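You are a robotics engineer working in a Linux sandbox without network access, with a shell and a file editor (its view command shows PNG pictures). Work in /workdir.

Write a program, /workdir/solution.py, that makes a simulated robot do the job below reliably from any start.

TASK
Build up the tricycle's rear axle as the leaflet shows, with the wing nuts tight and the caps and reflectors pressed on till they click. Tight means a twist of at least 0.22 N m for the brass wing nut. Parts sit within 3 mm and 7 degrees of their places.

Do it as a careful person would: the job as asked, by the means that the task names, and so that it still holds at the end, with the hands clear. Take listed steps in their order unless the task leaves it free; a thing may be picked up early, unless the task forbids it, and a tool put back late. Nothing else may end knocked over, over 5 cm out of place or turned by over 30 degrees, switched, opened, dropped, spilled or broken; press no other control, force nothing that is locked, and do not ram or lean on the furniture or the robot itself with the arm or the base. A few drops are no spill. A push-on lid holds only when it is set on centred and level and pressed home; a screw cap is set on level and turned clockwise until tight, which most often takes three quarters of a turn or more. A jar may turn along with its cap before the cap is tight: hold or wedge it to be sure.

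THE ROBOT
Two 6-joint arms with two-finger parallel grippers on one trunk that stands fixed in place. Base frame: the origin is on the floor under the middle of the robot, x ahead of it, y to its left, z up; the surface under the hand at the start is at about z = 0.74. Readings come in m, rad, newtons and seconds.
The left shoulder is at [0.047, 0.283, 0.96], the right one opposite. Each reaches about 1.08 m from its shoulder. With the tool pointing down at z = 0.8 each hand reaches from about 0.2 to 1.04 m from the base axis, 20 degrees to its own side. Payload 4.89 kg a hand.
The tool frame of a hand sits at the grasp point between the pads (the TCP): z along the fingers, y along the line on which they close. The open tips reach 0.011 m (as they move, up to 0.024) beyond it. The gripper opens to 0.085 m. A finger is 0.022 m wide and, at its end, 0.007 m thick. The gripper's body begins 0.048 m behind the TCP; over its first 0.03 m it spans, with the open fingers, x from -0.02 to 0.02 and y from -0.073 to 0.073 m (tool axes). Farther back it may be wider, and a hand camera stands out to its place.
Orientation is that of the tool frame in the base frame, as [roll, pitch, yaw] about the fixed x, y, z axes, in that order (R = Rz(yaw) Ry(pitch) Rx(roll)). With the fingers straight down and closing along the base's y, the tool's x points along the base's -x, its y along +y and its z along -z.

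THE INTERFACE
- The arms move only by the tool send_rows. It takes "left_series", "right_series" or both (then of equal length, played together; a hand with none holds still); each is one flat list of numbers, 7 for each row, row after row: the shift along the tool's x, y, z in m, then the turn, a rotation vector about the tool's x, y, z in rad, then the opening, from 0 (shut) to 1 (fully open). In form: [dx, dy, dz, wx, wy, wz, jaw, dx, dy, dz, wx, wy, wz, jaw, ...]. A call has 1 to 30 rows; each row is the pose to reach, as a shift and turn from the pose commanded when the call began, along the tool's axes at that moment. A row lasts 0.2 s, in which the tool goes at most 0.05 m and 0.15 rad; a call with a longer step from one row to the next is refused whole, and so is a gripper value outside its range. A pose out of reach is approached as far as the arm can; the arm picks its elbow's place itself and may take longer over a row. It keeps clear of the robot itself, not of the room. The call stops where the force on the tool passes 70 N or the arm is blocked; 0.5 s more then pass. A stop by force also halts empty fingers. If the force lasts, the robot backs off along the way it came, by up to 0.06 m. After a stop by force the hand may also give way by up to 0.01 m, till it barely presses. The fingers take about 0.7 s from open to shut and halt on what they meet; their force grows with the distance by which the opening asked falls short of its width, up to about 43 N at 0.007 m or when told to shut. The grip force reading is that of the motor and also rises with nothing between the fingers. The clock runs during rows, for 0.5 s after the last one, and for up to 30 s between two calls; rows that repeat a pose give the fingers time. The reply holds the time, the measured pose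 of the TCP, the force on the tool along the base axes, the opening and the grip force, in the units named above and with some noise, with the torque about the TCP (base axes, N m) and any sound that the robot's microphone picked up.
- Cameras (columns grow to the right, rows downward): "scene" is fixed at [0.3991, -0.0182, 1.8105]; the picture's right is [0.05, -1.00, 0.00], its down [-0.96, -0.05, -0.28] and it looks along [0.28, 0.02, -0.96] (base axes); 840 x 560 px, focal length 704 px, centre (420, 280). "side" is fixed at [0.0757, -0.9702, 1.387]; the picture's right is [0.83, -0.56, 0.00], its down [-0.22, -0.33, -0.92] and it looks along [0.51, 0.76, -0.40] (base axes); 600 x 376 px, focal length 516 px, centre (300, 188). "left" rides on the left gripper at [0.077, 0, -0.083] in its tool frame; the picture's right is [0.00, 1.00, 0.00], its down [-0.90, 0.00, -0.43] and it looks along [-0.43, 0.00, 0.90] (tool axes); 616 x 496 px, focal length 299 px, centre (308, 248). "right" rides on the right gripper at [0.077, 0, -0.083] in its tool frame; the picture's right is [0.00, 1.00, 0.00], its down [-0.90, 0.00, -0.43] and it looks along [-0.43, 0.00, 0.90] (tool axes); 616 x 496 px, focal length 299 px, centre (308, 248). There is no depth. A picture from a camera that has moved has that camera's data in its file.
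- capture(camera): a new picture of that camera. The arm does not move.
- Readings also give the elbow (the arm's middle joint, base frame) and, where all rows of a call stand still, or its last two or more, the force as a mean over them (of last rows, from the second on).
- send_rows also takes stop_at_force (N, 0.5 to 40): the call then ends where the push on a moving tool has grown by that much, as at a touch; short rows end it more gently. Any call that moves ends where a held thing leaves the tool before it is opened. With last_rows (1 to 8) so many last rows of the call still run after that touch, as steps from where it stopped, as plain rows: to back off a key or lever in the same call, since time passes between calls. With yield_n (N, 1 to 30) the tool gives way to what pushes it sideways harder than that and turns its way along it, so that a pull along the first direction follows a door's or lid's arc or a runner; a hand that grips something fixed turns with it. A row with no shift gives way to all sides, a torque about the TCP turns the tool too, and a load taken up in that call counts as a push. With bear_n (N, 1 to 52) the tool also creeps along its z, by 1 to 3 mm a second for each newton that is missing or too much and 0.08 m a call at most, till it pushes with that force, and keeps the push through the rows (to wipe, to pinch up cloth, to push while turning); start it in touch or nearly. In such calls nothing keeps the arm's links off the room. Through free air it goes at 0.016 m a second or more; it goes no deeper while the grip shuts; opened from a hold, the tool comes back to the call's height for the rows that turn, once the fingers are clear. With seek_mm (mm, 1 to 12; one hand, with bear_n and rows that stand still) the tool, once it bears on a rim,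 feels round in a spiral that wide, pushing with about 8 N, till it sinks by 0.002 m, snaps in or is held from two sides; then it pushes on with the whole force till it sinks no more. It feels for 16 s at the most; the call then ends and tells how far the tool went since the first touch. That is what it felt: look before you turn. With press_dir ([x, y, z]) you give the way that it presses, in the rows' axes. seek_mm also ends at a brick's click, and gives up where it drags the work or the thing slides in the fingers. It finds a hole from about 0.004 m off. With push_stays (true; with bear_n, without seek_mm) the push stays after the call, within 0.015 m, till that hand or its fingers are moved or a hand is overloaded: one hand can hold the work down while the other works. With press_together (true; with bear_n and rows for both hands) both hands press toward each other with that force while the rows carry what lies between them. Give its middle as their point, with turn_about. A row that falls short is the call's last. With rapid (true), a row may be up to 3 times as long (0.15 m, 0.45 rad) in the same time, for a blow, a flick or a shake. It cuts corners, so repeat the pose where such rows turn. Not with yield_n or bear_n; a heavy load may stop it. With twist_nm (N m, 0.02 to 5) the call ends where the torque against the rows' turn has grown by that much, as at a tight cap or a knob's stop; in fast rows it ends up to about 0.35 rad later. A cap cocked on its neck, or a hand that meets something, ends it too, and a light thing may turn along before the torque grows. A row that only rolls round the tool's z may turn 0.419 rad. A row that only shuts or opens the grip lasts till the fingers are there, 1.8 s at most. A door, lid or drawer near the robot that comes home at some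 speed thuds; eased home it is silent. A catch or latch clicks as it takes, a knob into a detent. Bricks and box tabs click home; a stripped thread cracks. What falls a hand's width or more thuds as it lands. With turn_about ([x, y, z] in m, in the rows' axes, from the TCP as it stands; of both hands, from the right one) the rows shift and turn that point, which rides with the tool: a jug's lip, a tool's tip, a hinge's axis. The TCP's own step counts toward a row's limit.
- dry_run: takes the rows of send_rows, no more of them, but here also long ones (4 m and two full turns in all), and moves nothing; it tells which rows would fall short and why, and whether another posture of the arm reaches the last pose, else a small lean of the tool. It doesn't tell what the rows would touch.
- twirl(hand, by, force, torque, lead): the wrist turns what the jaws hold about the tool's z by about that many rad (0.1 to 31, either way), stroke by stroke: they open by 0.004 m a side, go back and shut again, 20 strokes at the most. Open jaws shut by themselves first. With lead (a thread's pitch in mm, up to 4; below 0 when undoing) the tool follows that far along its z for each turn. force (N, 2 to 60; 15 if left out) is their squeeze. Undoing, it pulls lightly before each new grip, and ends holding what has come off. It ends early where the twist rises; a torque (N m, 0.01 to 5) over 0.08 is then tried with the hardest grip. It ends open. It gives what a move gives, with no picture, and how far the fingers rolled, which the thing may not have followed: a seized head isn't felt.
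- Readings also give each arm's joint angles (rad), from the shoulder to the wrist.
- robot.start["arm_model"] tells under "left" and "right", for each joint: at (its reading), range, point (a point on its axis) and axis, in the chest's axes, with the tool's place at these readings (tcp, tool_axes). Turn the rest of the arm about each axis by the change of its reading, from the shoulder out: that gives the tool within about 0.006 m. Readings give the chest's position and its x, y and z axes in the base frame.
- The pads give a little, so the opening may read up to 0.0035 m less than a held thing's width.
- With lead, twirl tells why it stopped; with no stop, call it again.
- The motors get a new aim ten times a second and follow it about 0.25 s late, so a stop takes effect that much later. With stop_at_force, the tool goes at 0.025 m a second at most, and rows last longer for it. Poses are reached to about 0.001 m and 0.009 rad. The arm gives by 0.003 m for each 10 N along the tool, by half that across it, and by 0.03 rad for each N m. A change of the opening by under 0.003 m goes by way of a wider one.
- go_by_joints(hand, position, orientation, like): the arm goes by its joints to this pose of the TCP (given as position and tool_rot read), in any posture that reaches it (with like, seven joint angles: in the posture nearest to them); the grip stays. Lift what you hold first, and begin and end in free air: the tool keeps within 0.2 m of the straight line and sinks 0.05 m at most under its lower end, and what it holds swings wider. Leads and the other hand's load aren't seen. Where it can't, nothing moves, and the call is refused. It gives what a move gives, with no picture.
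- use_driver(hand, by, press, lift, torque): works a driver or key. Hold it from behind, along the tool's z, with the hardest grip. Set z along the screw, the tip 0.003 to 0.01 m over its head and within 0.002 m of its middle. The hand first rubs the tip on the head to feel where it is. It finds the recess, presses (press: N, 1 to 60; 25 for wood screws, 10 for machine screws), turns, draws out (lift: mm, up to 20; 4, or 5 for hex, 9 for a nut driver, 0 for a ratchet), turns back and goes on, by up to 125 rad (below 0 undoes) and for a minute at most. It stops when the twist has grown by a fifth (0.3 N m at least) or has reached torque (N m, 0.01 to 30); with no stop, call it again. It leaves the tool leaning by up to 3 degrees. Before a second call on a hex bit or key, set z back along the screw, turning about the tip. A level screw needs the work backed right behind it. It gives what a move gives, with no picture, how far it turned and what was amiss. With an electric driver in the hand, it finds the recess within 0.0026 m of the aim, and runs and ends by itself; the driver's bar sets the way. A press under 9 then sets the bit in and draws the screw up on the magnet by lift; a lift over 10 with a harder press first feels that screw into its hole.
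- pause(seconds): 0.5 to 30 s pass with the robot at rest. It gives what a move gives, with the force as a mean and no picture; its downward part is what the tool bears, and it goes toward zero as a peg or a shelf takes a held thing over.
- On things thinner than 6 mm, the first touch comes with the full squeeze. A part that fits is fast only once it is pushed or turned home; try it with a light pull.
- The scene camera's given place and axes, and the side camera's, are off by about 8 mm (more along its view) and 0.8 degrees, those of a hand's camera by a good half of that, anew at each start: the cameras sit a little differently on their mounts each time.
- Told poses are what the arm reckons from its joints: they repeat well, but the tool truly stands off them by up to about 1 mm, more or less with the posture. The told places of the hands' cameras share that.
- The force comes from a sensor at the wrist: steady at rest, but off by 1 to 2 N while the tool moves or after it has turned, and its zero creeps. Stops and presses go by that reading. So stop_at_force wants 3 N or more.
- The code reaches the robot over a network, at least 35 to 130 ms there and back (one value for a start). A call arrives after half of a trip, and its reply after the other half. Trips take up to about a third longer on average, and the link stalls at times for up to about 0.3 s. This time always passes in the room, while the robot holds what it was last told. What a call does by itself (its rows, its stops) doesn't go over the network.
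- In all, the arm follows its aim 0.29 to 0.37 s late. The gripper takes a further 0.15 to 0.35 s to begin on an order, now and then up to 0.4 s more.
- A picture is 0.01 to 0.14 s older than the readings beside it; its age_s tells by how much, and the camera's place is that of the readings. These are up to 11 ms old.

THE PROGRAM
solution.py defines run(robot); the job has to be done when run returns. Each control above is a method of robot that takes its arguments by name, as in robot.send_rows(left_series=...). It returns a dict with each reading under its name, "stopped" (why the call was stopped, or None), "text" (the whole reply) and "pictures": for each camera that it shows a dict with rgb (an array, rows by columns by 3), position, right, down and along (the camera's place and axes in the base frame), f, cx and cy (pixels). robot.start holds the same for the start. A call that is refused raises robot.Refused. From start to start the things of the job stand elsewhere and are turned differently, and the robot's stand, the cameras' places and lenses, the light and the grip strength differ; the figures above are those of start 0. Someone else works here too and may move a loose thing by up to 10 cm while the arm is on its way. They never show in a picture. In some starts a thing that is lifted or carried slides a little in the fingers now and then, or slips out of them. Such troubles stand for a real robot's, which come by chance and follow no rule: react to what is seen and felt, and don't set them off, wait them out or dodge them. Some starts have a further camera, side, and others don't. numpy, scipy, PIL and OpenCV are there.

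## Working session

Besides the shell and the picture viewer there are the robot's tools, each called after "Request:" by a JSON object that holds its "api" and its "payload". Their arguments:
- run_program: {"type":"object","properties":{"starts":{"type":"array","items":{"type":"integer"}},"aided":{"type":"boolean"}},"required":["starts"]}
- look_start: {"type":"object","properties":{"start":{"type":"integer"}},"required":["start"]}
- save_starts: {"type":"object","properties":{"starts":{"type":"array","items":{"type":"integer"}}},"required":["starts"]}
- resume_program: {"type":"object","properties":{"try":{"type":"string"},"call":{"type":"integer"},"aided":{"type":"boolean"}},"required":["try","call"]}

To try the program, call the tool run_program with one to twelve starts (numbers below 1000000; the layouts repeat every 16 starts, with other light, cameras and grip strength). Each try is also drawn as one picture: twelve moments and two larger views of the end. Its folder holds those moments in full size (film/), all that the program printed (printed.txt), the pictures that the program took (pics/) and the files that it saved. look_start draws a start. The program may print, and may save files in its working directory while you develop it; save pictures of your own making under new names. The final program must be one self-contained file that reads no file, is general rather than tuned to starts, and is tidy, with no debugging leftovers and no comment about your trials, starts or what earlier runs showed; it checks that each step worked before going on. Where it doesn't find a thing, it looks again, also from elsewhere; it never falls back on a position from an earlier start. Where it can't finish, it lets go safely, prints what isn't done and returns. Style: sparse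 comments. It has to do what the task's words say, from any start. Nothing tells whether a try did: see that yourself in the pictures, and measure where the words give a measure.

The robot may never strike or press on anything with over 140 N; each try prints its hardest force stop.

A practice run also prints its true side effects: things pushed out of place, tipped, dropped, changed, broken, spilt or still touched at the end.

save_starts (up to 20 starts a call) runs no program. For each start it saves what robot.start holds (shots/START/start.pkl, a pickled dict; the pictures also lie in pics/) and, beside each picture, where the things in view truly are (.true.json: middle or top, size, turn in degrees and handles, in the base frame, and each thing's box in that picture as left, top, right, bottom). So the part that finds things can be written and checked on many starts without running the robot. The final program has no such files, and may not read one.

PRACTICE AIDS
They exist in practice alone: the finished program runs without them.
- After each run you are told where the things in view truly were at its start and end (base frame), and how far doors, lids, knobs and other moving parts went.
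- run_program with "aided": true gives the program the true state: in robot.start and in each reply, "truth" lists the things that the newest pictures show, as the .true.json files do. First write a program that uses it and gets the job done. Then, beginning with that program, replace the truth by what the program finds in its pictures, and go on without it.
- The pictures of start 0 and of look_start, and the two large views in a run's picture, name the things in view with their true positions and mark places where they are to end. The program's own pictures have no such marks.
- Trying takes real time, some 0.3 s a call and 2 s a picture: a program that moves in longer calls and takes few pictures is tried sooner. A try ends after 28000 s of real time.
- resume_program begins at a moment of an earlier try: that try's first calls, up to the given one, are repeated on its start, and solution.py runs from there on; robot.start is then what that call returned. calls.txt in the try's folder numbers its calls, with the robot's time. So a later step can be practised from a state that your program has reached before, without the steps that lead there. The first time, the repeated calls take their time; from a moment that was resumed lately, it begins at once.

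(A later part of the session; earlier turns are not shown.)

```bash
cd /workdir && cat src/30_vision.py src/40_fit.py src/42_edges.py src/44_find.py
```

```text
# ---------------------------------------------------------------- seeing

WOOD = np.array([1.0, 0.74, 0.46], np.float32)


def ramp(value, zero, one):
    return np.clip((value - zero) / (one - zero), 0, 1)


class View:
    """A picture, with its camera's pose in the bench frame."""

    def __init__(self, picture, frame=np.zeros(4), seat=np.zeros(6), gain=1.0):
        self.raw = picture['rgb'].astype(np.float32)
        axes = np.array([picture['right'], picture['down'], picture['along']]).T
        self.told = np.array(picture['position']), Rotation.from_matrix(axes).as_matrix()
        self.f = picture['f']
        self.centre = np.array([picture['cx'], picture['cy']]) - 0.5
        self.size = np.array(self.raw.shape[1::-1])
        self.no_finger = self.no_grey = self.no_brass = self.mask([])
        self.tones = np.log(self.raw + 25) @ np.float32([[0.3, 1.5, 0], [0.5, -1.5, 1], [0.2, 0, -1]])
        self.place(frame, seat)
        self.balance(gain)

    def place(self, frame, seat):
        """frame: the bench's x, y, z and yaw in the base frame; seat: the camera's shift and turn."""
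        o, R = self.told
        back = exp(-Z * frame[3])
        self.o, self.R = back @ (o + R @ seat[:3] - frame[:3]), back @ R @ exp(seat[3:])

    def balance(self, gain):
        r, g, b = np.moveaxis(cv2.GaussianBlur(self.raw, (0, 0), 0.6) * gain, 2, 0)
        self.light, self.green, self.blue = r, (g + 3) / (r + 3), (b + 3) / (g + 3)

    def wood_gain(self):
        """Colour gains that give the bench top its usual hue."""
        top = lattice(np.arange(-0.2, 0.08, 0.01), np.arange(-0.46, 0.42, 0.01), (0,))
        rgb = self.sample(self.raw, top)
        wood = np.median(rgb[(rgb[:, 0] > 60) & (rgb[:, 1] > 1.2 * rgb[:, 2])], 0)
        return WOOD * wood[0] / wood

    def project(self, points):
        c = (points - self.o) @ self.R
        return c[..., :2] / np.maximum(c[..., 2:], 1e-3) * self.f + self.centre

    def shows(self, uv, border=0):
        return ((uv >= border) & (uv <= self.size - 1 - border)).all(-1)

    def sample(self, image, points):
        uv = np.round(self.project(points)).astype(int)
        inside = self.shows(uv)
        uv[~inside] = 0
        values = image[uv[..., 1], uv[..., 0]]
        values[~inside] = 0
        return values

    def rays(self, uv):
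        return ((uv - self.centre) / self.f) @ self.R[:, :2].T + self.R[:, 2]

    def on_level(self, uv, z):
        ray = self.rays(uv)
        return self.o + ray * (z - self.o[2]) / min(ray[2], -1e-3)

    def mask(self, bodies, margin=0.002):
        """Zero where the picture shows one of these convex bodies."""
        mask = np.ones(self.raw.shape[:2], np.float32)
        for points in bodies:
            depths = (points - self.o) @ self.R[:, 2]
            if depths.max() > 0.03:
                outline = cv2.convexHull(self.project(points[depths > 0.01]).round().astype(np.int32))
                cv2.fillConvexPoly(mask, outline, 0)
                cv2.polylines(mask, [outline], True, 0, int(2 * margin * self.f / depths.max()) + 1)
        return mask


def find_bench(views):
    """Rough frame of the bench, from the colours of the big parts, and how well they agree."""
    marks = [
        (lambda v: (v.green < 0.5) & (v.blue > 0.6) & (v.light > 50),
         lattice((-45, -20, 15, 40), range(-77, 78, 22), (118,))),
        (lambda v: v.green > 0.55,
         np.vstack([lattice((-45, -20, 15, 40), (-100, 100), (118,)),
                    lattice((-70, 58), range(-77, 78, 22), (110,))])),
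        (lambda v: (v.green > 0.8) & (v.blue > 0.8) & (v.light < 100),
         np.vstack([lattice((-160, -120), (260, 300, 350, 390), (27,)),
                    lattice((20, 50, 80), (-350, 350), (146,))])),
        (lambda v: (v.green < 0.6) & (v.blue < 0.45),
         lattice((-158,), (-388, -380, -372, -278, -270, -262), (28,)))]
    maps = [[cv2.GaussianBlur(test(v).astype(np.float32), (0, 0), 3) for v in views] for test, _ in marks]

    def best(xs, ys, yaws):
        origins, found = lattice(xs, ys, (0.74,)), []
        for yaw in yaws:
            score = 0
            for (_, points), images in zip(marks, maps):
                points = origins[:, None] + points / 1000 @ exp(Z * yaw).T
                seen = np.array([v.sample(image, points) for v, image in zip(views, images)])
                score += (seen.max(0) + seen.mean(0)).mean(1) / (2 * len(marks))
            found.append((np.r_[origins[score.argmax()], yaw], score.max()))
        return max(found, key=lambda f: f[1])

    (x, y, _, yaw), _ = best(np.arange(0.55, 1.1, 0.012), np.arange(-0.35, 0.45, 0.012), np.arange(-0.4, 0.41, 0.05))
    fine = np.arange(-0.015, 0.0151, 0.003)
    return best(x + fine, y + fine, yaw + 3 * fine)


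def find_screws(view):
    """Centres of the small grey spots that lie on wood."""
    grey = view.green * view.blue
    labels, _ = ndimage.label(grey > 0.78)
    spots = []
    for i, (rows, cols) in enumerate(ndimage.find_objects(labels), 1):
        corner = np.array([cols.start, rows.start]) - 5
        if not view.shows(np.array([corner, [cols.stop + 5, rows.stop + 5]])).all():
            continue
        patch = np.s_[rows.start - 5:rows.stop + 5, cols.start - 5:cols.stop + 5]
        spot = labels[patch] == i
        if not 7 <= spot.sum() <= 500:
            continue
        inner = ndimage.binary_dilation(spot, iterations=2)
        around = grey[patch][ndimage.binary_dilation(inner, iterations=2) & ~inner]
        weight = ramp(grey[patch], min(np.median(around) + 0.1, 0.75), 0.95) * inner
        if around.max() < 0.76 and around.min() > 0.3:
            spots.append(corner + ndimage.center_of_mass(weight)[::-1])
    return np.reshape(spots, (-1, 2))


def fit_screws(views, spots, frame, seat):
    """Bench frame and camera seat that put the screws on the spots; also the hits in each view."""
    def place(v):
        for view in views:
            view.place(v[:4], v[4:])

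    def offsets():
        return [(k, j, uv, (view.on_level(uv, screw[2]) - screw)[:2])
                for k, view in enumerate(views) for uv in spots[k] for j, screw in enumerate(SCREWS)]

    def misfit(v):
        place(v)
        return np.r_[np.ravel([views[k].project(SCREWS[j]) - uv for k, j, uv, _ in hits]),
                     (v[2] - 0.74) / 0.02, v[4:7] / 0.02, v[7:] / 0.04]

    v = np.r_[frame, seat]
    place(v)
    shifts = np.array([d for *_, d in offsets() if norm(d) < 0.035] + [np.zeros(2)])
    votes = np.exp(-(norm(shifts[:, None] - shifts, axis=2) / 0.007) ** 2).sum(1)
    v[:3] += exp(Z * v[3]) @ np.r_[shifts[votes.argmax()], 0]
    for radius, scale in ((0.016, 3.0), (0.006, 1.0), (0.003, 0.5)):
        place(v)
        hits = [hit for hit in offsets() if norm(hit[3]) < radius]
        v = least_squares(misfit, v, loss='soft_l1', f_scale=scale, x_scale=1e-3).x
    errors = norm(misfit(v)[:-7].reshape(-1, 2), axis=1)
    return v[:4], v[4:], np.bincount([h[0] for h, e in zip(hits, errors) if e < 1.5], minlength=len(views))


def colour_map(view, colour):
    """How much each pixel has this colour, and how far that can be told."""
    light, green, blue, grey = view.light, view.green, view.blue, view.green * view.blue
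    plain = view.no_finger * view.no_grey
    if colour == 'brass':
        glare = ramp(light, 170, 210) * ramp(green, 0.86, 0.92)
        seen = np.maximum(ramp(green - blue, 0.17, 0.31) * ramp(green, 0.45, 0.55), glare * plain)
        sure = np.maximum(seen, view.no_finger * (1 - glare))
    elif colour == 'orange':
        seen = ramp(green, 0.64, 0.54) * ramp(blue, 0.55, 0.4)
        sure = np.maximum(seen, view.no_finger)
    else:
        wood = cv2.medianBlur(np.uint8(100 * np.clip(grey, 0.44, 0.6)), 71) / np.float32(100)
        seen, sure = ramp(grey - wood, 0.08, 0.2) * ramp(green, 0.7, 0.82), plain
        if colour in ('black', 'wheel'):
            seen = np.maximum(seen, ramp(75 * grey - light, -8, 4))
        if colour == 'wheel':
            seen = np.maximum(seen, ramp(blue - green, 0.05, 0.2))
    return seen * (sure > 0) * view.no_brass, sure * view.no_brass


def hull_of(uv):
    return cv2.convexHull(uv.astype(np.float32), returnPoints=False)[:, 0]


def outside(uv, corners):
    """Distance in pixels from the convex hull of the corners, below zero within it."""
    hull = corners[hull_of(corners)]
    normals = (np.roll(hull, -1, 0) - hull)[:, ::-1] * [1, -1]
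    normals /= norm(normals, axis=1, keepdims=True) + 1e-12
    return (normals @ uv.T - (normals * hull).sum(1, keepdims=True)).max(0)


class Patch:
    """The pixels of a view round the spot where a part is thought to be."""

    def __init__(self, view, shape, middle, boxes):
        self.view, self.shape = view, shape
        depth = max((middle - view.o) @ view.R[:, 2], 0.05)
        self.scale = view.f / depth
        radius = (shape.radius + 0.013) * self.scale
        self.step = int(radius / 30) + 1
        steps = np.arange(-radius, radius, self.step)
        grid = lattice(steps, steps)
        self.uv = np.round(grid[norm(grid, axis=1) < radius] + view.project(middle))
        points = view.o + view.rays(self.uv) * depth
        self.seen, sure = [view.sample(cv2.GaussianBlur(image, (0, 0), 0.35 * self.step), points)
                           for image in colour_map(view, shape.colour)]
        standing = [b for b in boxes if b[1, 2] > middle[2] - 0.004]
        self.weight = sure * ~hidden(view.o, points, standing)

    def outline(self, pose):
        d = np.min([outside(self.uv, self.view.project(pose(piece))) for piece in self.shape.pieces], 0)
        if self.shape.bore:
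            d = np.maximum(d, -np.max([outside(self.uv, self.view.project(pose(rim))) for rim in self.shape.bore], 0))
        return d

    def misfit(self, pose, blur):
        model = 0.5 - 0.5 * np.tanh(self.outline(pose) / (blur * (0.6 + 0.4 * self.step)))
        return self.weight * (model - self.seen) * (self.step / self.scale / self.shape.radius)

    def overlap(self, pose):
        d = self.outline(pose)
        model, near = self.weight * (d < 0), self.weight * (d < 0.005 * self.scale)
        return np.array([2 * model @ self.seen, model.sum() + near @ self.seen, 0.3 * (d < 0).sum()]) / len(d)


def agreement(patches, pose):
    """From 0 to 1: how well the part in this pose covers its colour in the pictures."""
    shared, both, least = sum(patch.overlap(pose) for patch in patches)
    return shared / max(both, least, 1e-9)


def refine(patches, pose):
    """The pose near this one that covers the part's colour best."""
    shape = patches[0].shape
    middle = pose(shape.middle)

    def moved(v):
        R = exp(v[3:])
        return Pose(middle + shape.radius * v[:3] + R @ (pose.p - middle), R @ pose.R)

    def misfit(v):
        return np.concatenate([patch.misfit(moved(v), 2) for patch in patches] + [0.05 * v])

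    return moved(least_squares(misfit, np.zeros(6), x_scale=0.2, xtol=2e-2, ftol=3e-3, max_nfev=12).x)


def centre_of(patches, guess):
    """Where the rays through the colour's centre in each patch meet."""
    A, b = np.diag([0.001, 0.001, 0.1]), np.zeros(3)
    for patch in patches:
        mass = patch.seen ** 2 * patch.weight
        if mass.sum() > 3:
            ray = unit(patch.view.rays(mass @ patch.uv / mass.sum()))
            across = np.eye(3) - np.outer(ray, ray)
            A, b = A + across, b + across @ (patch.view.o - guess)
    return guess + np.linalg.solve(A, b)


def edge_points(view, shape, pose, boxes):
    """Points on the part's outline and rims that the view shows, with their normals in the picture."""
    pieces = [pose(piece) for piece in shape.pieces]
    corners = [view.project(piece) for piece in pieces]
    loops = [piece[hull_of(uv)] for piece, uv in zip(pieces, corners)]
    facing_us = pose.z @ unit(view.o - pose.p)
    loops += [pose(rim) for rim in shape.rims if facing_us * np.sign(rim[0, 2] - shape.middle[2]) > 0.25]
    spacing, found = max(2, 0.07 * shape.radius * view.f / norm(view.o - pose.p)), []
    for k, loop in enumerate(loops):
        loop = np.vstack([loop, loop[:1]])
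        sides = np.diff(view.project(loop), axis=0)
        along = np.r_[0, np.cumsum(norm(sides, axis=1))]
        at = np.arange(0.1, min(along[-1], 200 * spacing), spacing)
        points = np.array([np.interp(at, along, column) for column in loop.T]).T
        sides, uv = sides[np.searchsorted(along, at) - 1], view.project(points)
        shown = (view.sample(view.no_finger, points) > 0) & ~hidden(view.o, points + 0.015 * (view.o - points), boxes)
        for other in corners[:k] + corners[k + 1:] if k < len(pieces) else []:
            shown &= outside(uv, other) > 0.5
        found.append(np.c_[points, sides[:, ::-1] * [1, -1] / norm(sides, axis=1, keepdims=True)][shown])
    return np.split(np.vstack(found), [3], axis=1)


def edge_strength(view, points, normals, offsets):
    """From 0 to 1: how plain an edge lies at each of these pixel offsets from each point."""
    across = np.r_[offsets[0] - [1.5, 1, 0.5], offsets, offsets[-1] + [0.5, 1, 1.5]]
    lines = view.project(points)[:, None] + across[:, None] * normals[:, None]
    tones = np.mean([cv2.remap(view.tones, np.float32(lines + aside * normals[:, None, ::-1] * [1, -1]), None,
                               cv2.INTER_CUBIC, borderMode=cv2.BORDER_REPLICATE) for aside in (-1, 0, 1)], 0)
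    steps = norm(tones[:, 4:] - tones[:, :-4], axis=2)
    crest = steps[:, 1:-1] >= np.maximum(steps[:, 2:], steps[:, :-2])
    return crest * steps[:, 1:-1] ** 2 / (steps[:, 1:-1] ** 2 + 0.15 ** 2)


def snap(views, shape, pose, boxes, shifts=np.eye(3), turns=np.eye(3), reaches=(5, 4, 3, 2, 2, 1.5, 1.2, 1.2)):
    """Draws the pose onto the edges in the views; also gives the share of its edges that are seen."""
    shifts, turns = np.reshape(shifts, (-1, 3)), np.reshape(turns, (-1, 3)) / shape.radius
    offsets, share = np.arange(-10, 10.1, 0.5), 0
    for reach in reaches:
        middle, rows, strengths = pose(shape.middle), [], []
        for view in views:
            points, normals = edge_points(view, shape, pose, boxes)
            if len(points):
                c = (points - view.o) @ view.R
                slope = np.c_[normals, -(normals * c[:, :2]).sum(1) / c[:, 2]] @ view.R.T * view.f / c[:, 2:]
                rows.append(np.c_[slope @ shifts.T, np.cross(points - middle, slope) @ turns.T])
                strengths.append(edge_strength(view, points, normals, offsets))
        if not rows:
            return pose, 0
        rows, likely = np.vstack(rows), np.vstack(strengths) * np.exp(-0.5 * (offsets / reach) ** 2)
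        weights, share = likely.max(1), likely.max(1).mean()
        v = np.linalg.solve(rows.T * weights @ rows + 2e6 * np.eye(rows.shape[1]),
                            rows.T * weights @ offsets[likely.argmax(1)])
        R = exp(v[len(shifts):] @ turns)
        pose = Pose(middle + v[:len(shifts)] @ shifts + R @ (pose.p - middle), R @ pose.R)
    return pose, share


def socket_showing(views, shape, pose):
    """Above zero if the dark hole of a cap or reflector is at the end that this pose has it at."""
    votes = 0
    for view, end in itertools.product(views, (-1, 1)):
        face = Pose(pose(end * shape.points[:, 2].max() * Z), pose.R)
        if end * pose.z @ unit(view.o - face.p) > 0.3:
            hole, around = [np.median(view.sample(view.light, face(rings([(r, 0)])))) + 3 for r in (1.7, 8)]
            votes -= end * np.clip(np.log(around / hole) - 0.3, -0.3, 0.3)
    return votes


def squared_up(shape, pose):
    """The pose with its axis upright or level, if it is nearly so."""
    for axis in (Z, -Z, pose.z * [1, 1, 0]):
        if angle(pose.z, axis) < 4:
            R = exp(swing(pose.z, axis)) @ pose.R
            return Pose(pose(shape.middle) - R @ shape.middle, R)
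    return pose


def find_pose(views, shape, middle, boxes):
    """Pose of a part that lies somehow near this spot, and how well its colour and its edges show."""
    for _ in range(3):
        middle = centre_of([Patch(view, shape, middle, boxes) for view in views], middle)
    patches, trials = [Patch(view, shape, middle, boxes) for view in views], []
    for tilt in (0, 45, 90) if shape.reversible or shape is TREAD else (0, 45, 90, 125, 180):
        turns = [turn(Z, yaw) @ turn(X, tilt) for yaw in range(0, 360, 20)]
        poses = [Pose(middle - R @ shape.middle, R) for R in turns]
        costs = np.array([sum(norm(patch.misfit(pose, 3)) ** 2 for patch in patches) for pose in poses])
        dips = [k for k in costs.argsort() if costs[k] <= min(costs[k - 1], costs[k - len(costs) + 1])]
        for k in dips[:3 if tilt % 180 else 1]:
            pose, edges = snap(views, shape, refine(patches, poses[k]), boxes)
            colour = agreement(patches, pose)
            socket = socket_showing(views, shape, pose) if shape in (CAP, REFLECTOR) else 0
            trials.append((edges + colour + 0.2 * socket, pose, colour))
    _, pose, colour = max(trials, key=lambda trial: trial[0])
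    pose, edges = snap(views, shape, pose, boxes)
    return squared_up(shape, pose), colour, edges


def likely_spots(views, shape, boxes):
    """Places on the bench and the fixtures where the views show the part's colour, best first."""
    xs, ys = np.arange(-0.224, 0.29, 0.004), np.arange(-0.66, 0.43, 0.004)
    bench, maps, found = lattice(xs, ys, (0,)), [colour_map(view, shape.colour) for view in views], []
    grown = np.array(boxes) + [mm(-3, -3, -3), mm(3, 3, 1)]
    for level in (0.012, 0.128):
        points = bench + level * Z
        rests = distance(points - 0.014 * Z, FIXTURES) < 0
        total, weight = np.zeros((2, len(points)))
        for view, (seen, sure) in zip(views, maps):
            share = view.sample(sure, points[rests]) * ~hidden(view.o, points[rests], grown)
            share /= norm(points[rests] - view.o, axis=1) ** 2
            total[rests] += share * view.sample(cv2.blur(seen ** 2, (3, 3)), points[rests])
            weight[rests] += share
        total, weight = [cv2.GaussianBlur(a.reshape(len(xs), -1), (0, 0), shape.radius / 0.016) for a in (total, weight)]
        score = total / (weight + 3)
        peaks = ((score == ndimage.maximum_filter(score, 11)) & (score > 0.12)).ravel()
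        found += zip(score.ravel()[peaks], points[peaks])
    return sorted(found, key=lambda f: -f[0])
```

```bash
cd /workdir && cat src/50_hand.py src/60_plan.py
```

```text
# ---------------------------------------------------------------- one arm

CAMERA = mm(77, 0, -83)
UPPER_ARM, FOREARM, WRIST_ASIDE, WRIST_AHEAD, HAND_LENGTH = 0.425, 0.392, 0.134, 0.1, 0.242
ROLL_LIMIT = np.radians(168)
GIVE = mm(0.15, 0.15, 0.3)


class Hand:
    """pose is the tool's pose as read, aim the pose that it was last told to take."""

    def __init__(self, robot, name, side, frame, obstacles):
        self.robot, self.name, self.side, self.obstacles = robot, name, side, obstacles
        self.seat, self.gain = np.zeros(6), 1.0
        self.load, self.held_gap = None, 0.0
        self.heard = ''
        self.reply = robot.start
        self.set_frame(frame)
        self.opening = min(self.gap, OPEN)

    def set_frame(self, frame):
        start = self.robot.start
        self.frame, self.to_bench = frame, ~Pose(frame[:3], exp(Z * frame[3]))
        self.shoulder = self.to_bench(np.add(start['chest position'], start['arm_model'][self.name]['point'][0]))
        self.read(self.reply)
        self.aim, self.free_moves = self.pose, 1

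    def read(self, reply):
        def reading(key):
            return np.array(reply[f'{self.name}_{key}'])

        self.reply, self.stopped = reply, reply['stopped']
        self.pose = self.to_bench @ Pose(reading('position'), Rotation.from_euler('xyz', reading('tool_rot')).as_matrix())
        self.force = self.to_bench.R @ reading('contact_force')
        self.torque = self.to_bench.R @ reading('wrist_torque')
        self.gap = float(reading('finger_gap'))
        self.heard += ' '.join(line for line in reply['text'].split('\n') if line.startswith('heard'))

    def look(self):
        view = View(self.robot.capture(camera=self.name)['pictures'][self.name], self.frame, self.seat, self.gain)
        view.no_finger = view.mask([finger for points in (PAD, np.vstack([PAD[PAD[:, 2] < -0.012], KNUCKLE]))
                                    for finger in np.split(self.pose(fingers(points, self.gap)), 2)], 0.001)
        return view

    # -- what the arm can do

    def wrist(self, p, pointing):
        """The wrist's centre, the normal of the arm's plane and the axis of the middle wrist joint."""
        centre = p - HAND_LENGTH * pointing
        x, y, _ = centre - self.shoulder
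        heading = np.arctan2(y, x) + self.side * np.arcsin(min(1, WRIST_ASIDE / np.hypot(x, y)))
        inward = self.side * np.array([np.sin(heading), -np.cos(heading), 0])
        return centre, inward, -self.side * unit(cross(pointing, inward))

    def roll(self, pose):
        ahead = self.wrist(pose.p, pose.z)[2] @ pose.R
        return np.arctan2(ahead[1], -ahead[0])

    def spare_reach(self, pose):
        """How much farther the arm could stretch; below zero if it cannot take this pose."""
        centre, inward, ahead = self.wrist(pose.p, pose.z)
        stretch = norm(centre - WRIST_AHEAD * ahead - WRIST_ASIDE * inward - self.shoulder)
        if stretch < 0.25 or abs(inward @ pose.z) > 0.95 or ahead @ pose.R[:, 0] > -np.cos(ROLL_LIMIT):
            return -1.0
        return UPPER_ARM + FOREARM - 0.0008 - stretch

    def clearance(self, places, R, gap, boxes, load=None):
        """Least room round the hand, the wrist and the load, for each place of the TCP."""
        places = np.atleast_2d(places)
        centre, inward, ahead = self.wrist(places[0], R[:, 2])
        root = centre - WRIST_AHEAD * ahead - WRIST_ASIDE * inward
        links = np.vstack([centre + np.outer([0, -0.05, -0.11], ahead), root + np.outer([0.07, -0.01], inward),
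                           root + np.outer([0.07, 0.14], unit(self.shoulder - root))])
        groups = [(fingers(PAD, gap), 0), (fingers(KNUCKLE, gap), 0.002), (BODY, 0.005), ((links - places[0]) @ R, 0.06)]
        if load is not None:
            groups.append((load, 0))
        return np.min([distance(np.vstack(places[:, None] + points @ R.T), boxes).reshape(len(places), -1).min(1) - margin
                       for points, margin in groups], 0)

    def within_reach(self, pose):
        """The pose, drawn in toward the shoulder as far as need be."""
        inward = unit((self.shoulder - pose.p) * [1, 1, 0])
        steps = (pose.shifted(inward * d) for d in np.arange(0, 0.3, 0.003))
        return next((step for step in steps if self.spare_reach(step) > 0), pose)

    def leg(self, start, end):
        """Poses along a straight line, a row apart, with the wrist rolling the way it is free to."""
        lean = [swing(-Z, start.z), swing(-Z, end.z)]
        roll = [self.roll(start), self.roll(end)]

        def pose(t):
            p = start.p + t * (end.p - start.p)
            z = exp(lean[0] + t * (lean[1] - lean[0])) @ -Z
            x = exp(z * (roll[0] + t * (roll[1] - roll[0]))) @ -self.wrist(p, z)[2]
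            return Pose(p, np.c_[x, cross(z, x), z])

        ts = np.linspace(0, 1, 25)
        coarse = [pose(t) for t in ts]
        steps = [max(norm(b.p - a.p) / 0.045, norm(log(a.R.T @ b.R)) / 0.13, 1e-6) for a, b in zip(coarse, coarse[1:])]
        along = np.r_[0, np.cumsum(steps)]
        return [pose(t) for t in np.interp(np.linspace(0, along[-1], int(along[-1]) + 2)[1:], along, ts)]

    def route(self, goal, gap):
        """The lowest way up, across and down that keeps clear of everything."""
        boxes, ends = np.array(self.obstacles()), [self.aim, goal]

        def passable(start, end, need):
            leg = self.leg(start, end)
            if all(self.spare_reach(b) > -0.001
                   and self.clearance(np.linspace(b.p, a.p, 4)[:3], b.R, gap, boxes, self.load).min() > need
                   for a, b in zip([start] + leg, leg)):
                return leg + leg[-1:]

        def raised(pose, height, back):
            shift = unit((self.shoulder - pose.p) * [1, 1, 0]) * back + Z * max(0, height - pose.p[2])
            return self.within_reach(pose.shifted(shift)) if shift.any() else pose

        needs = [min(0.015, self.clearance(*pose, gap, boxes, self.load)[0] - 0.002) for pose in ends]
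        for back, height in itertools.product((0, 0.05, 0.12, 0.2), (0, 0.1, 0.13, 0.16, 0.19, 0.22, 0.25, 0.3, 0.36)):
            a, b = [raised(pose, height, back) for pose in ends]
            poses = []
            for start, end, need in ((ends[0], a, needs[0]), (a, b, 0.015), (b, ends[1], needs[1])):
                leg = [] if start is end else passable(start, end, need)
                if leg is None:
                    break
                poses += leg
            else:
                return poses
        raise Retry(f'the {self.name} hand has no clear way')

    # -- moving

    def play(self, poses, openings=None, **options):
        rows = list(zip(poses, openings or [self.opening] * len(poses)))
        while rows:
            batch, rows, start = rows[:30], rows[30:], self.aim
            series = [np.r_[(~start)(pose.p), log(start.R.T @ pose.R), np.clip(opening / OPEN, 0, 1)]
                      for pose, opening in batch]
            self.read(self.robot.send_rows(**{f'{self.name}_series': np.ravel(series).tolist()}, **options))
            self.aim, self.opening = batch[-1]
            self.follow_aim(start, options)
            if self.load is not None and self.gap < self.held_gap - 0.0025:
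                raise Retry(f'the part has slipped in the {self.name} hand')
            if self.stopped and not options and (self.load is not None or 'left the tool' not in self.stopped):
                raise Retry(f'the {self.name} hand was stopped: {self.stopped}')
            if self.stopped:
                break

    def follow_aim(self, start, options):
        """Keeps aim in step with the robot's own, which a stop or a press changes."""
        way, miss = self.aim.p - start.p, ~self.aim @ self.pose
        if 'bear_n' in options:
            pressed = np.array(options['press_dir'])
            depth = max(0, -self.force @ self.aim.R @ pressed) * GIVE[2]
            self.aim, self.free_moves = Pose(self.pose(pressed * depth), self.aim.R), 0
        elif self.stopped and 'stop_at_force' in options and norm(log(miss.R)) < 0.03:
            self.aim = Pose(start.p + unit(way) * (unit(way) @ (self.pose.p - start.p)), self.aim.R)
            self.free_moves = min(self.free_moves, 2)
        elif self.stopped or not options and way.any() and (norm(miss.p) > 0.003 or norm(log(miss.R)) > 0.03):
            self.aim, self.free_moves = self.pose, 1
        elif not options and way.any():
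            self.free_moves = min(self.free_moves + 1, 6)
            self.aim = self.aim @ Pose(miss.p / self.free_moves, exp(log(miss.R) / max(self.free_moves, 3)))

    def travel(self, goal, opening=None):
        opening = self.opening if opening is None else opening
        poses = self.route(self.within_reach(goal), opening or self.gap)
        self.play(poses, [opening] * len(poses))

    def line(self, goal, step):
        shift, spin = goal.p - self.aim.p, log(self.aim.R.T @ goal.R)
        n = int(max(norm(shift) / step, norm(spin) / 0.13)) + 1
        return [Pose(self.aim.p + shift * k / n, self.aim.R @ exp(spin * k / n)) for k in range(1, n + 1)]

    def move(self, goal, step=0.02):
        self.play(self.line(goal, step) + [goal])

    def shift(self, way, step=0.02):
        self.move(self.aim.shifted(way), step)

    def push(self, way, step, force):
        """Shifts the tool until it meets this force; tells whether it did."""
        self.play(self.line(self.aim.shifted(way), step), stop_at_force=force)
        return bool(self.stopped)

    def press(self, direction, force, poses=None, **options):
        """Bears on in this direction, then lets up; gives the pose reached."""
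        self.play(poses or [self.aim] * 10, bear_n=force, press_dir=(direction @ self.aim.R).tolist(), **options)
        reached = self.pose
        self.play(self.line(Pose(reached.p - direction * force * 3e-5, self.aim.R), 0.005))
        return reached

    def set_opening(self, opening):
        self.play([self.aim] * 2, [opening] * 2)

    def park(self):
        spot = Pose(mm(-260, self.side * 490, 280), tool(-self.side * 60, 10))
        if norm(self.pose.p - spot.p) > 0.02:
            self.travel(spot)

    # -- looking

    def viewpoints(self, target, nearest, boxes):
        """Poses from which the camera sees the target, with the way from the target to the camera."""
        found, sight = [], unit(np.array([-0.3, 0, 1]))
        around = target + lattice((-0.012, 0.012), (-0.012, 0.012), (0.004,))
        for yaw, tilt in itertools.product(range(-150, 181, 30), (-15, 0, 15, 30, 45, 60)):
            R = tool(yaw, tilt)
            for away in nearest + np.array([0, 0.05, 0.12, 0.2]):
                pose = Pose(target - R @ (CAMERA + sight * away), R)
                if self.spare_reach(pose) > 0.005 and self.clearance(*pose, OPEN, boxes)[0] > 0.025:
                    covered = hidden(pose(CAMERA), around, boxes).mean()
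                    found.append((pose, pose(CAMERA) - target, 200 * away + 100 * covered + 0.2 * abs(tilt)))
                    break
        return found

    def calibrate(self):
        s, views, spots = self.side, [], []
        stations = [((-110, 300), 0, 25, 0.27), ((-110, 260), 85, 15, 0.23), ((-130, 260), 0, -25, 0.22),
                    ((-60, 150), -45, 25, 0.25), ((-130, 220), -95, 15, 0.2),
                    ((-130, 290), 40, 0, 0.2), ((-130, 290), -50, -15, 0.2), ((-140, 240), 0, 35, 0.2)]
        for (x, y), yaw, tilt, away in stations:
            R = tool(s * yaw, tilt)
            pose = Pose(mm(x, s * y, 10) - R @ (CAMERA + np.array([-0.43, 0, 0.9]) * away), R)
            for _ in range(20):
                if self.spare_reach(pose) < 0.01:
                    pose = pose.shifted(-0.015 * X)
                elif self.clearance(*pose, OPEN, self.obstacles())[0] < 0.03:
                    pose = pose.shifted(0.015 * Z)
            self.travel(pose, OPEN)
            view = self.look()
            if not views:
                self.gain = view.wood_gain()
                view.balance(self.gain)
            views.append(view)
            spots.append(find_screws(view))
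            if len(views) >= 5:
                frame, seat, hits = fit_screws(views, spots, self.frame, self.seat)
                if (hits >= 3).sum() >= 5:
                    self.seat = seat
                    self.set_frame(frame)
                    return views
        raise GiveUp(f'the {self.name} camera does not find the screws of the fixtures')


# ---------------------------------------------------------------- choosing a hand and a grip

SLACK = 0.009
STAND_OFF = 0.035
LIFT = 0.03
FIRST_TURN = 180

# grip is the tool's pose in the part's frame; start and end are poses of the part
Plan = namedtuple('Plan', 'cost hand grip width start end')


def grip_costs(hand, grip, poses, way, boxes):
    """Cost of each place of the grip with the part in each pose, free to move along the way."""
    costs, gap = np.full((len(poses), len(grip.places)), np.inf), grip.width + SLACK
    for k, pose in enumerate(poses):
        R, places = pose.R @ grip.R, pose(grip.places)
        tilt = angle(R[:, 2], -Z)
        if tilt > 91:
            continue
        path = places.mean(0) + np.array([way, 0.6 * way, -STAND_OFF * R[:, 2], -0.6 * STAND_OFF * R[:, 2]])
        if min(hand.spare_reach(Pose(p, R)) for p in path) < -0.008 or hand.clearance(path, R, gap, boxes).min() < 0:
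            continue
        spare = np.array([hand.spare_reach(Pose(p, R)) for p in places])
        room = np.minimum(*[hand.clearance(places, R, g, boxes) for g in (gap, grip.width + 0.002)])
        fine = (spare > 0.001) & (room > 0.0003)
        costs[k, fine] = (tilt / 50) ** 2 + 3 * np.exp(-room[fine] / 0.0015) + np.exp(-spare[fine] / 0.02)
    return costs


def plan_move(hands, shape, start, ends, way, boxes, grips=None, screwed=False):
    """The best way to take a part from start to one of the ends, which it reaches against the way."""
    boxes, best = np.array(boxes), None
    starts = [start.spun(a) for a in shape.spins]
    if shape.reversible:
        starts += [pose @ Pose(np.zeros(3), DOWN) for pose in starts]
    turned = np.arccos(np.clip([[(np.sum(a.R * b.R) - 1) / 2 for b in ends] for a in starts], -1, 1))
    turned = 0.3 * turned + 1.5 * (turned > 0.1) * (shape is not NUT)
    for hand, grip in sorted(itertools.product(hands, grips or shape.grips), key=lambda c: c[1].costs.min()):
        base = grip.costs + max(0, 0.3 - 3 * hand.side * (start.p[1] + ends[0].p[1]))
        if best and base.min() + turned.min() > best.cost:
            continue
        taking = grip_costs(hand, grip, starts, LIFT * Z, boxes)
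        if np.isinf(taking).all():
            continue
        leaving = grip_costs(hand, grip, ends, way, boxes)
        if screwed:
            leaving = np.max([np.roll(leaving, k, 0) for k in range(FIRST_TURN * len(ends) // 360 + 1)], 0)
        costs = base + taking[:, None] + leaving + turned[..., None]
        i, j, k = np.unravel_index(costs.argmin(), costs.shape)
        if costs[i, j, k] < (best.cost if best else np.inf):
            best = Plan(costs[i, j, k], hand, Pose(grip.places[k], grip.R), grip.width, starts[i], ends[j])
    return best


def plan_fit(hands, part, start, boxes):
    shape, home = part.shape, part.home
    if shape is not NUT:
        return plan_move(hands, shape, start, [home.spun(a) for a in shape.spins], home.z * (part.run + 0.008), boxes)
    if angle(start.z, Z) < 1:
        ends = [home.shifted(part.run * Z).spun(a) for a in range(0, 360, 15)]
        grips = [grip for grip in shape.grips if grip.width < 0.02 and grip.R[2, 2] < -0.95]
        plan = plan_move(hands, shape, start, ends, 0.008 * Z, boxes, grips, screwed=True)
        return plan and plan._replace(end=plan.end.shifted(-part.run * Z))


def plan_regrip(hands, part, boxes, spots):
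    """A move to a free spot: set up for the next grip, or else with its top toward the robot."""
    shape, start, plans = part.shape, part.pose, []
    turned_round = turn(Z, 180 - np.degrees(np.arctan2(start.z[1], start.z[0]))) @ start.R
    choices = [(0, [turn(Z, a) @ part.home.R for a in range(0, 360, 30)])]
    if angle(start.z, part.home.z) > 1:
        choices.append((4 + 20 * (norm(spots - start.p, axis=1).min() < 0.03), [turned_round]))
    for spot, (detour, turns) in itertools.product(spots, choices):
        if distance(spot, [b for b in boxes if b[1, 2] > spot[2] + 0.002])[0] > shape.radius + 0.012:
            ends = [Pose(spot - Z * (shape.points @ R[2]).min(), R) for R in turns]
            plan = plan_move(hands, shape, start, ends, LIFT * Z, boxes)
            if plan:
                plans.append((plan.cost + 3 * norm(spot - start.p) + detour, detour, plan))
    for _, detour, plan in sorted(plans, key=lambda entry: entry[0]):
        if detour or plan_fit(hands, part, plan.end, boxes):
            return plan
```

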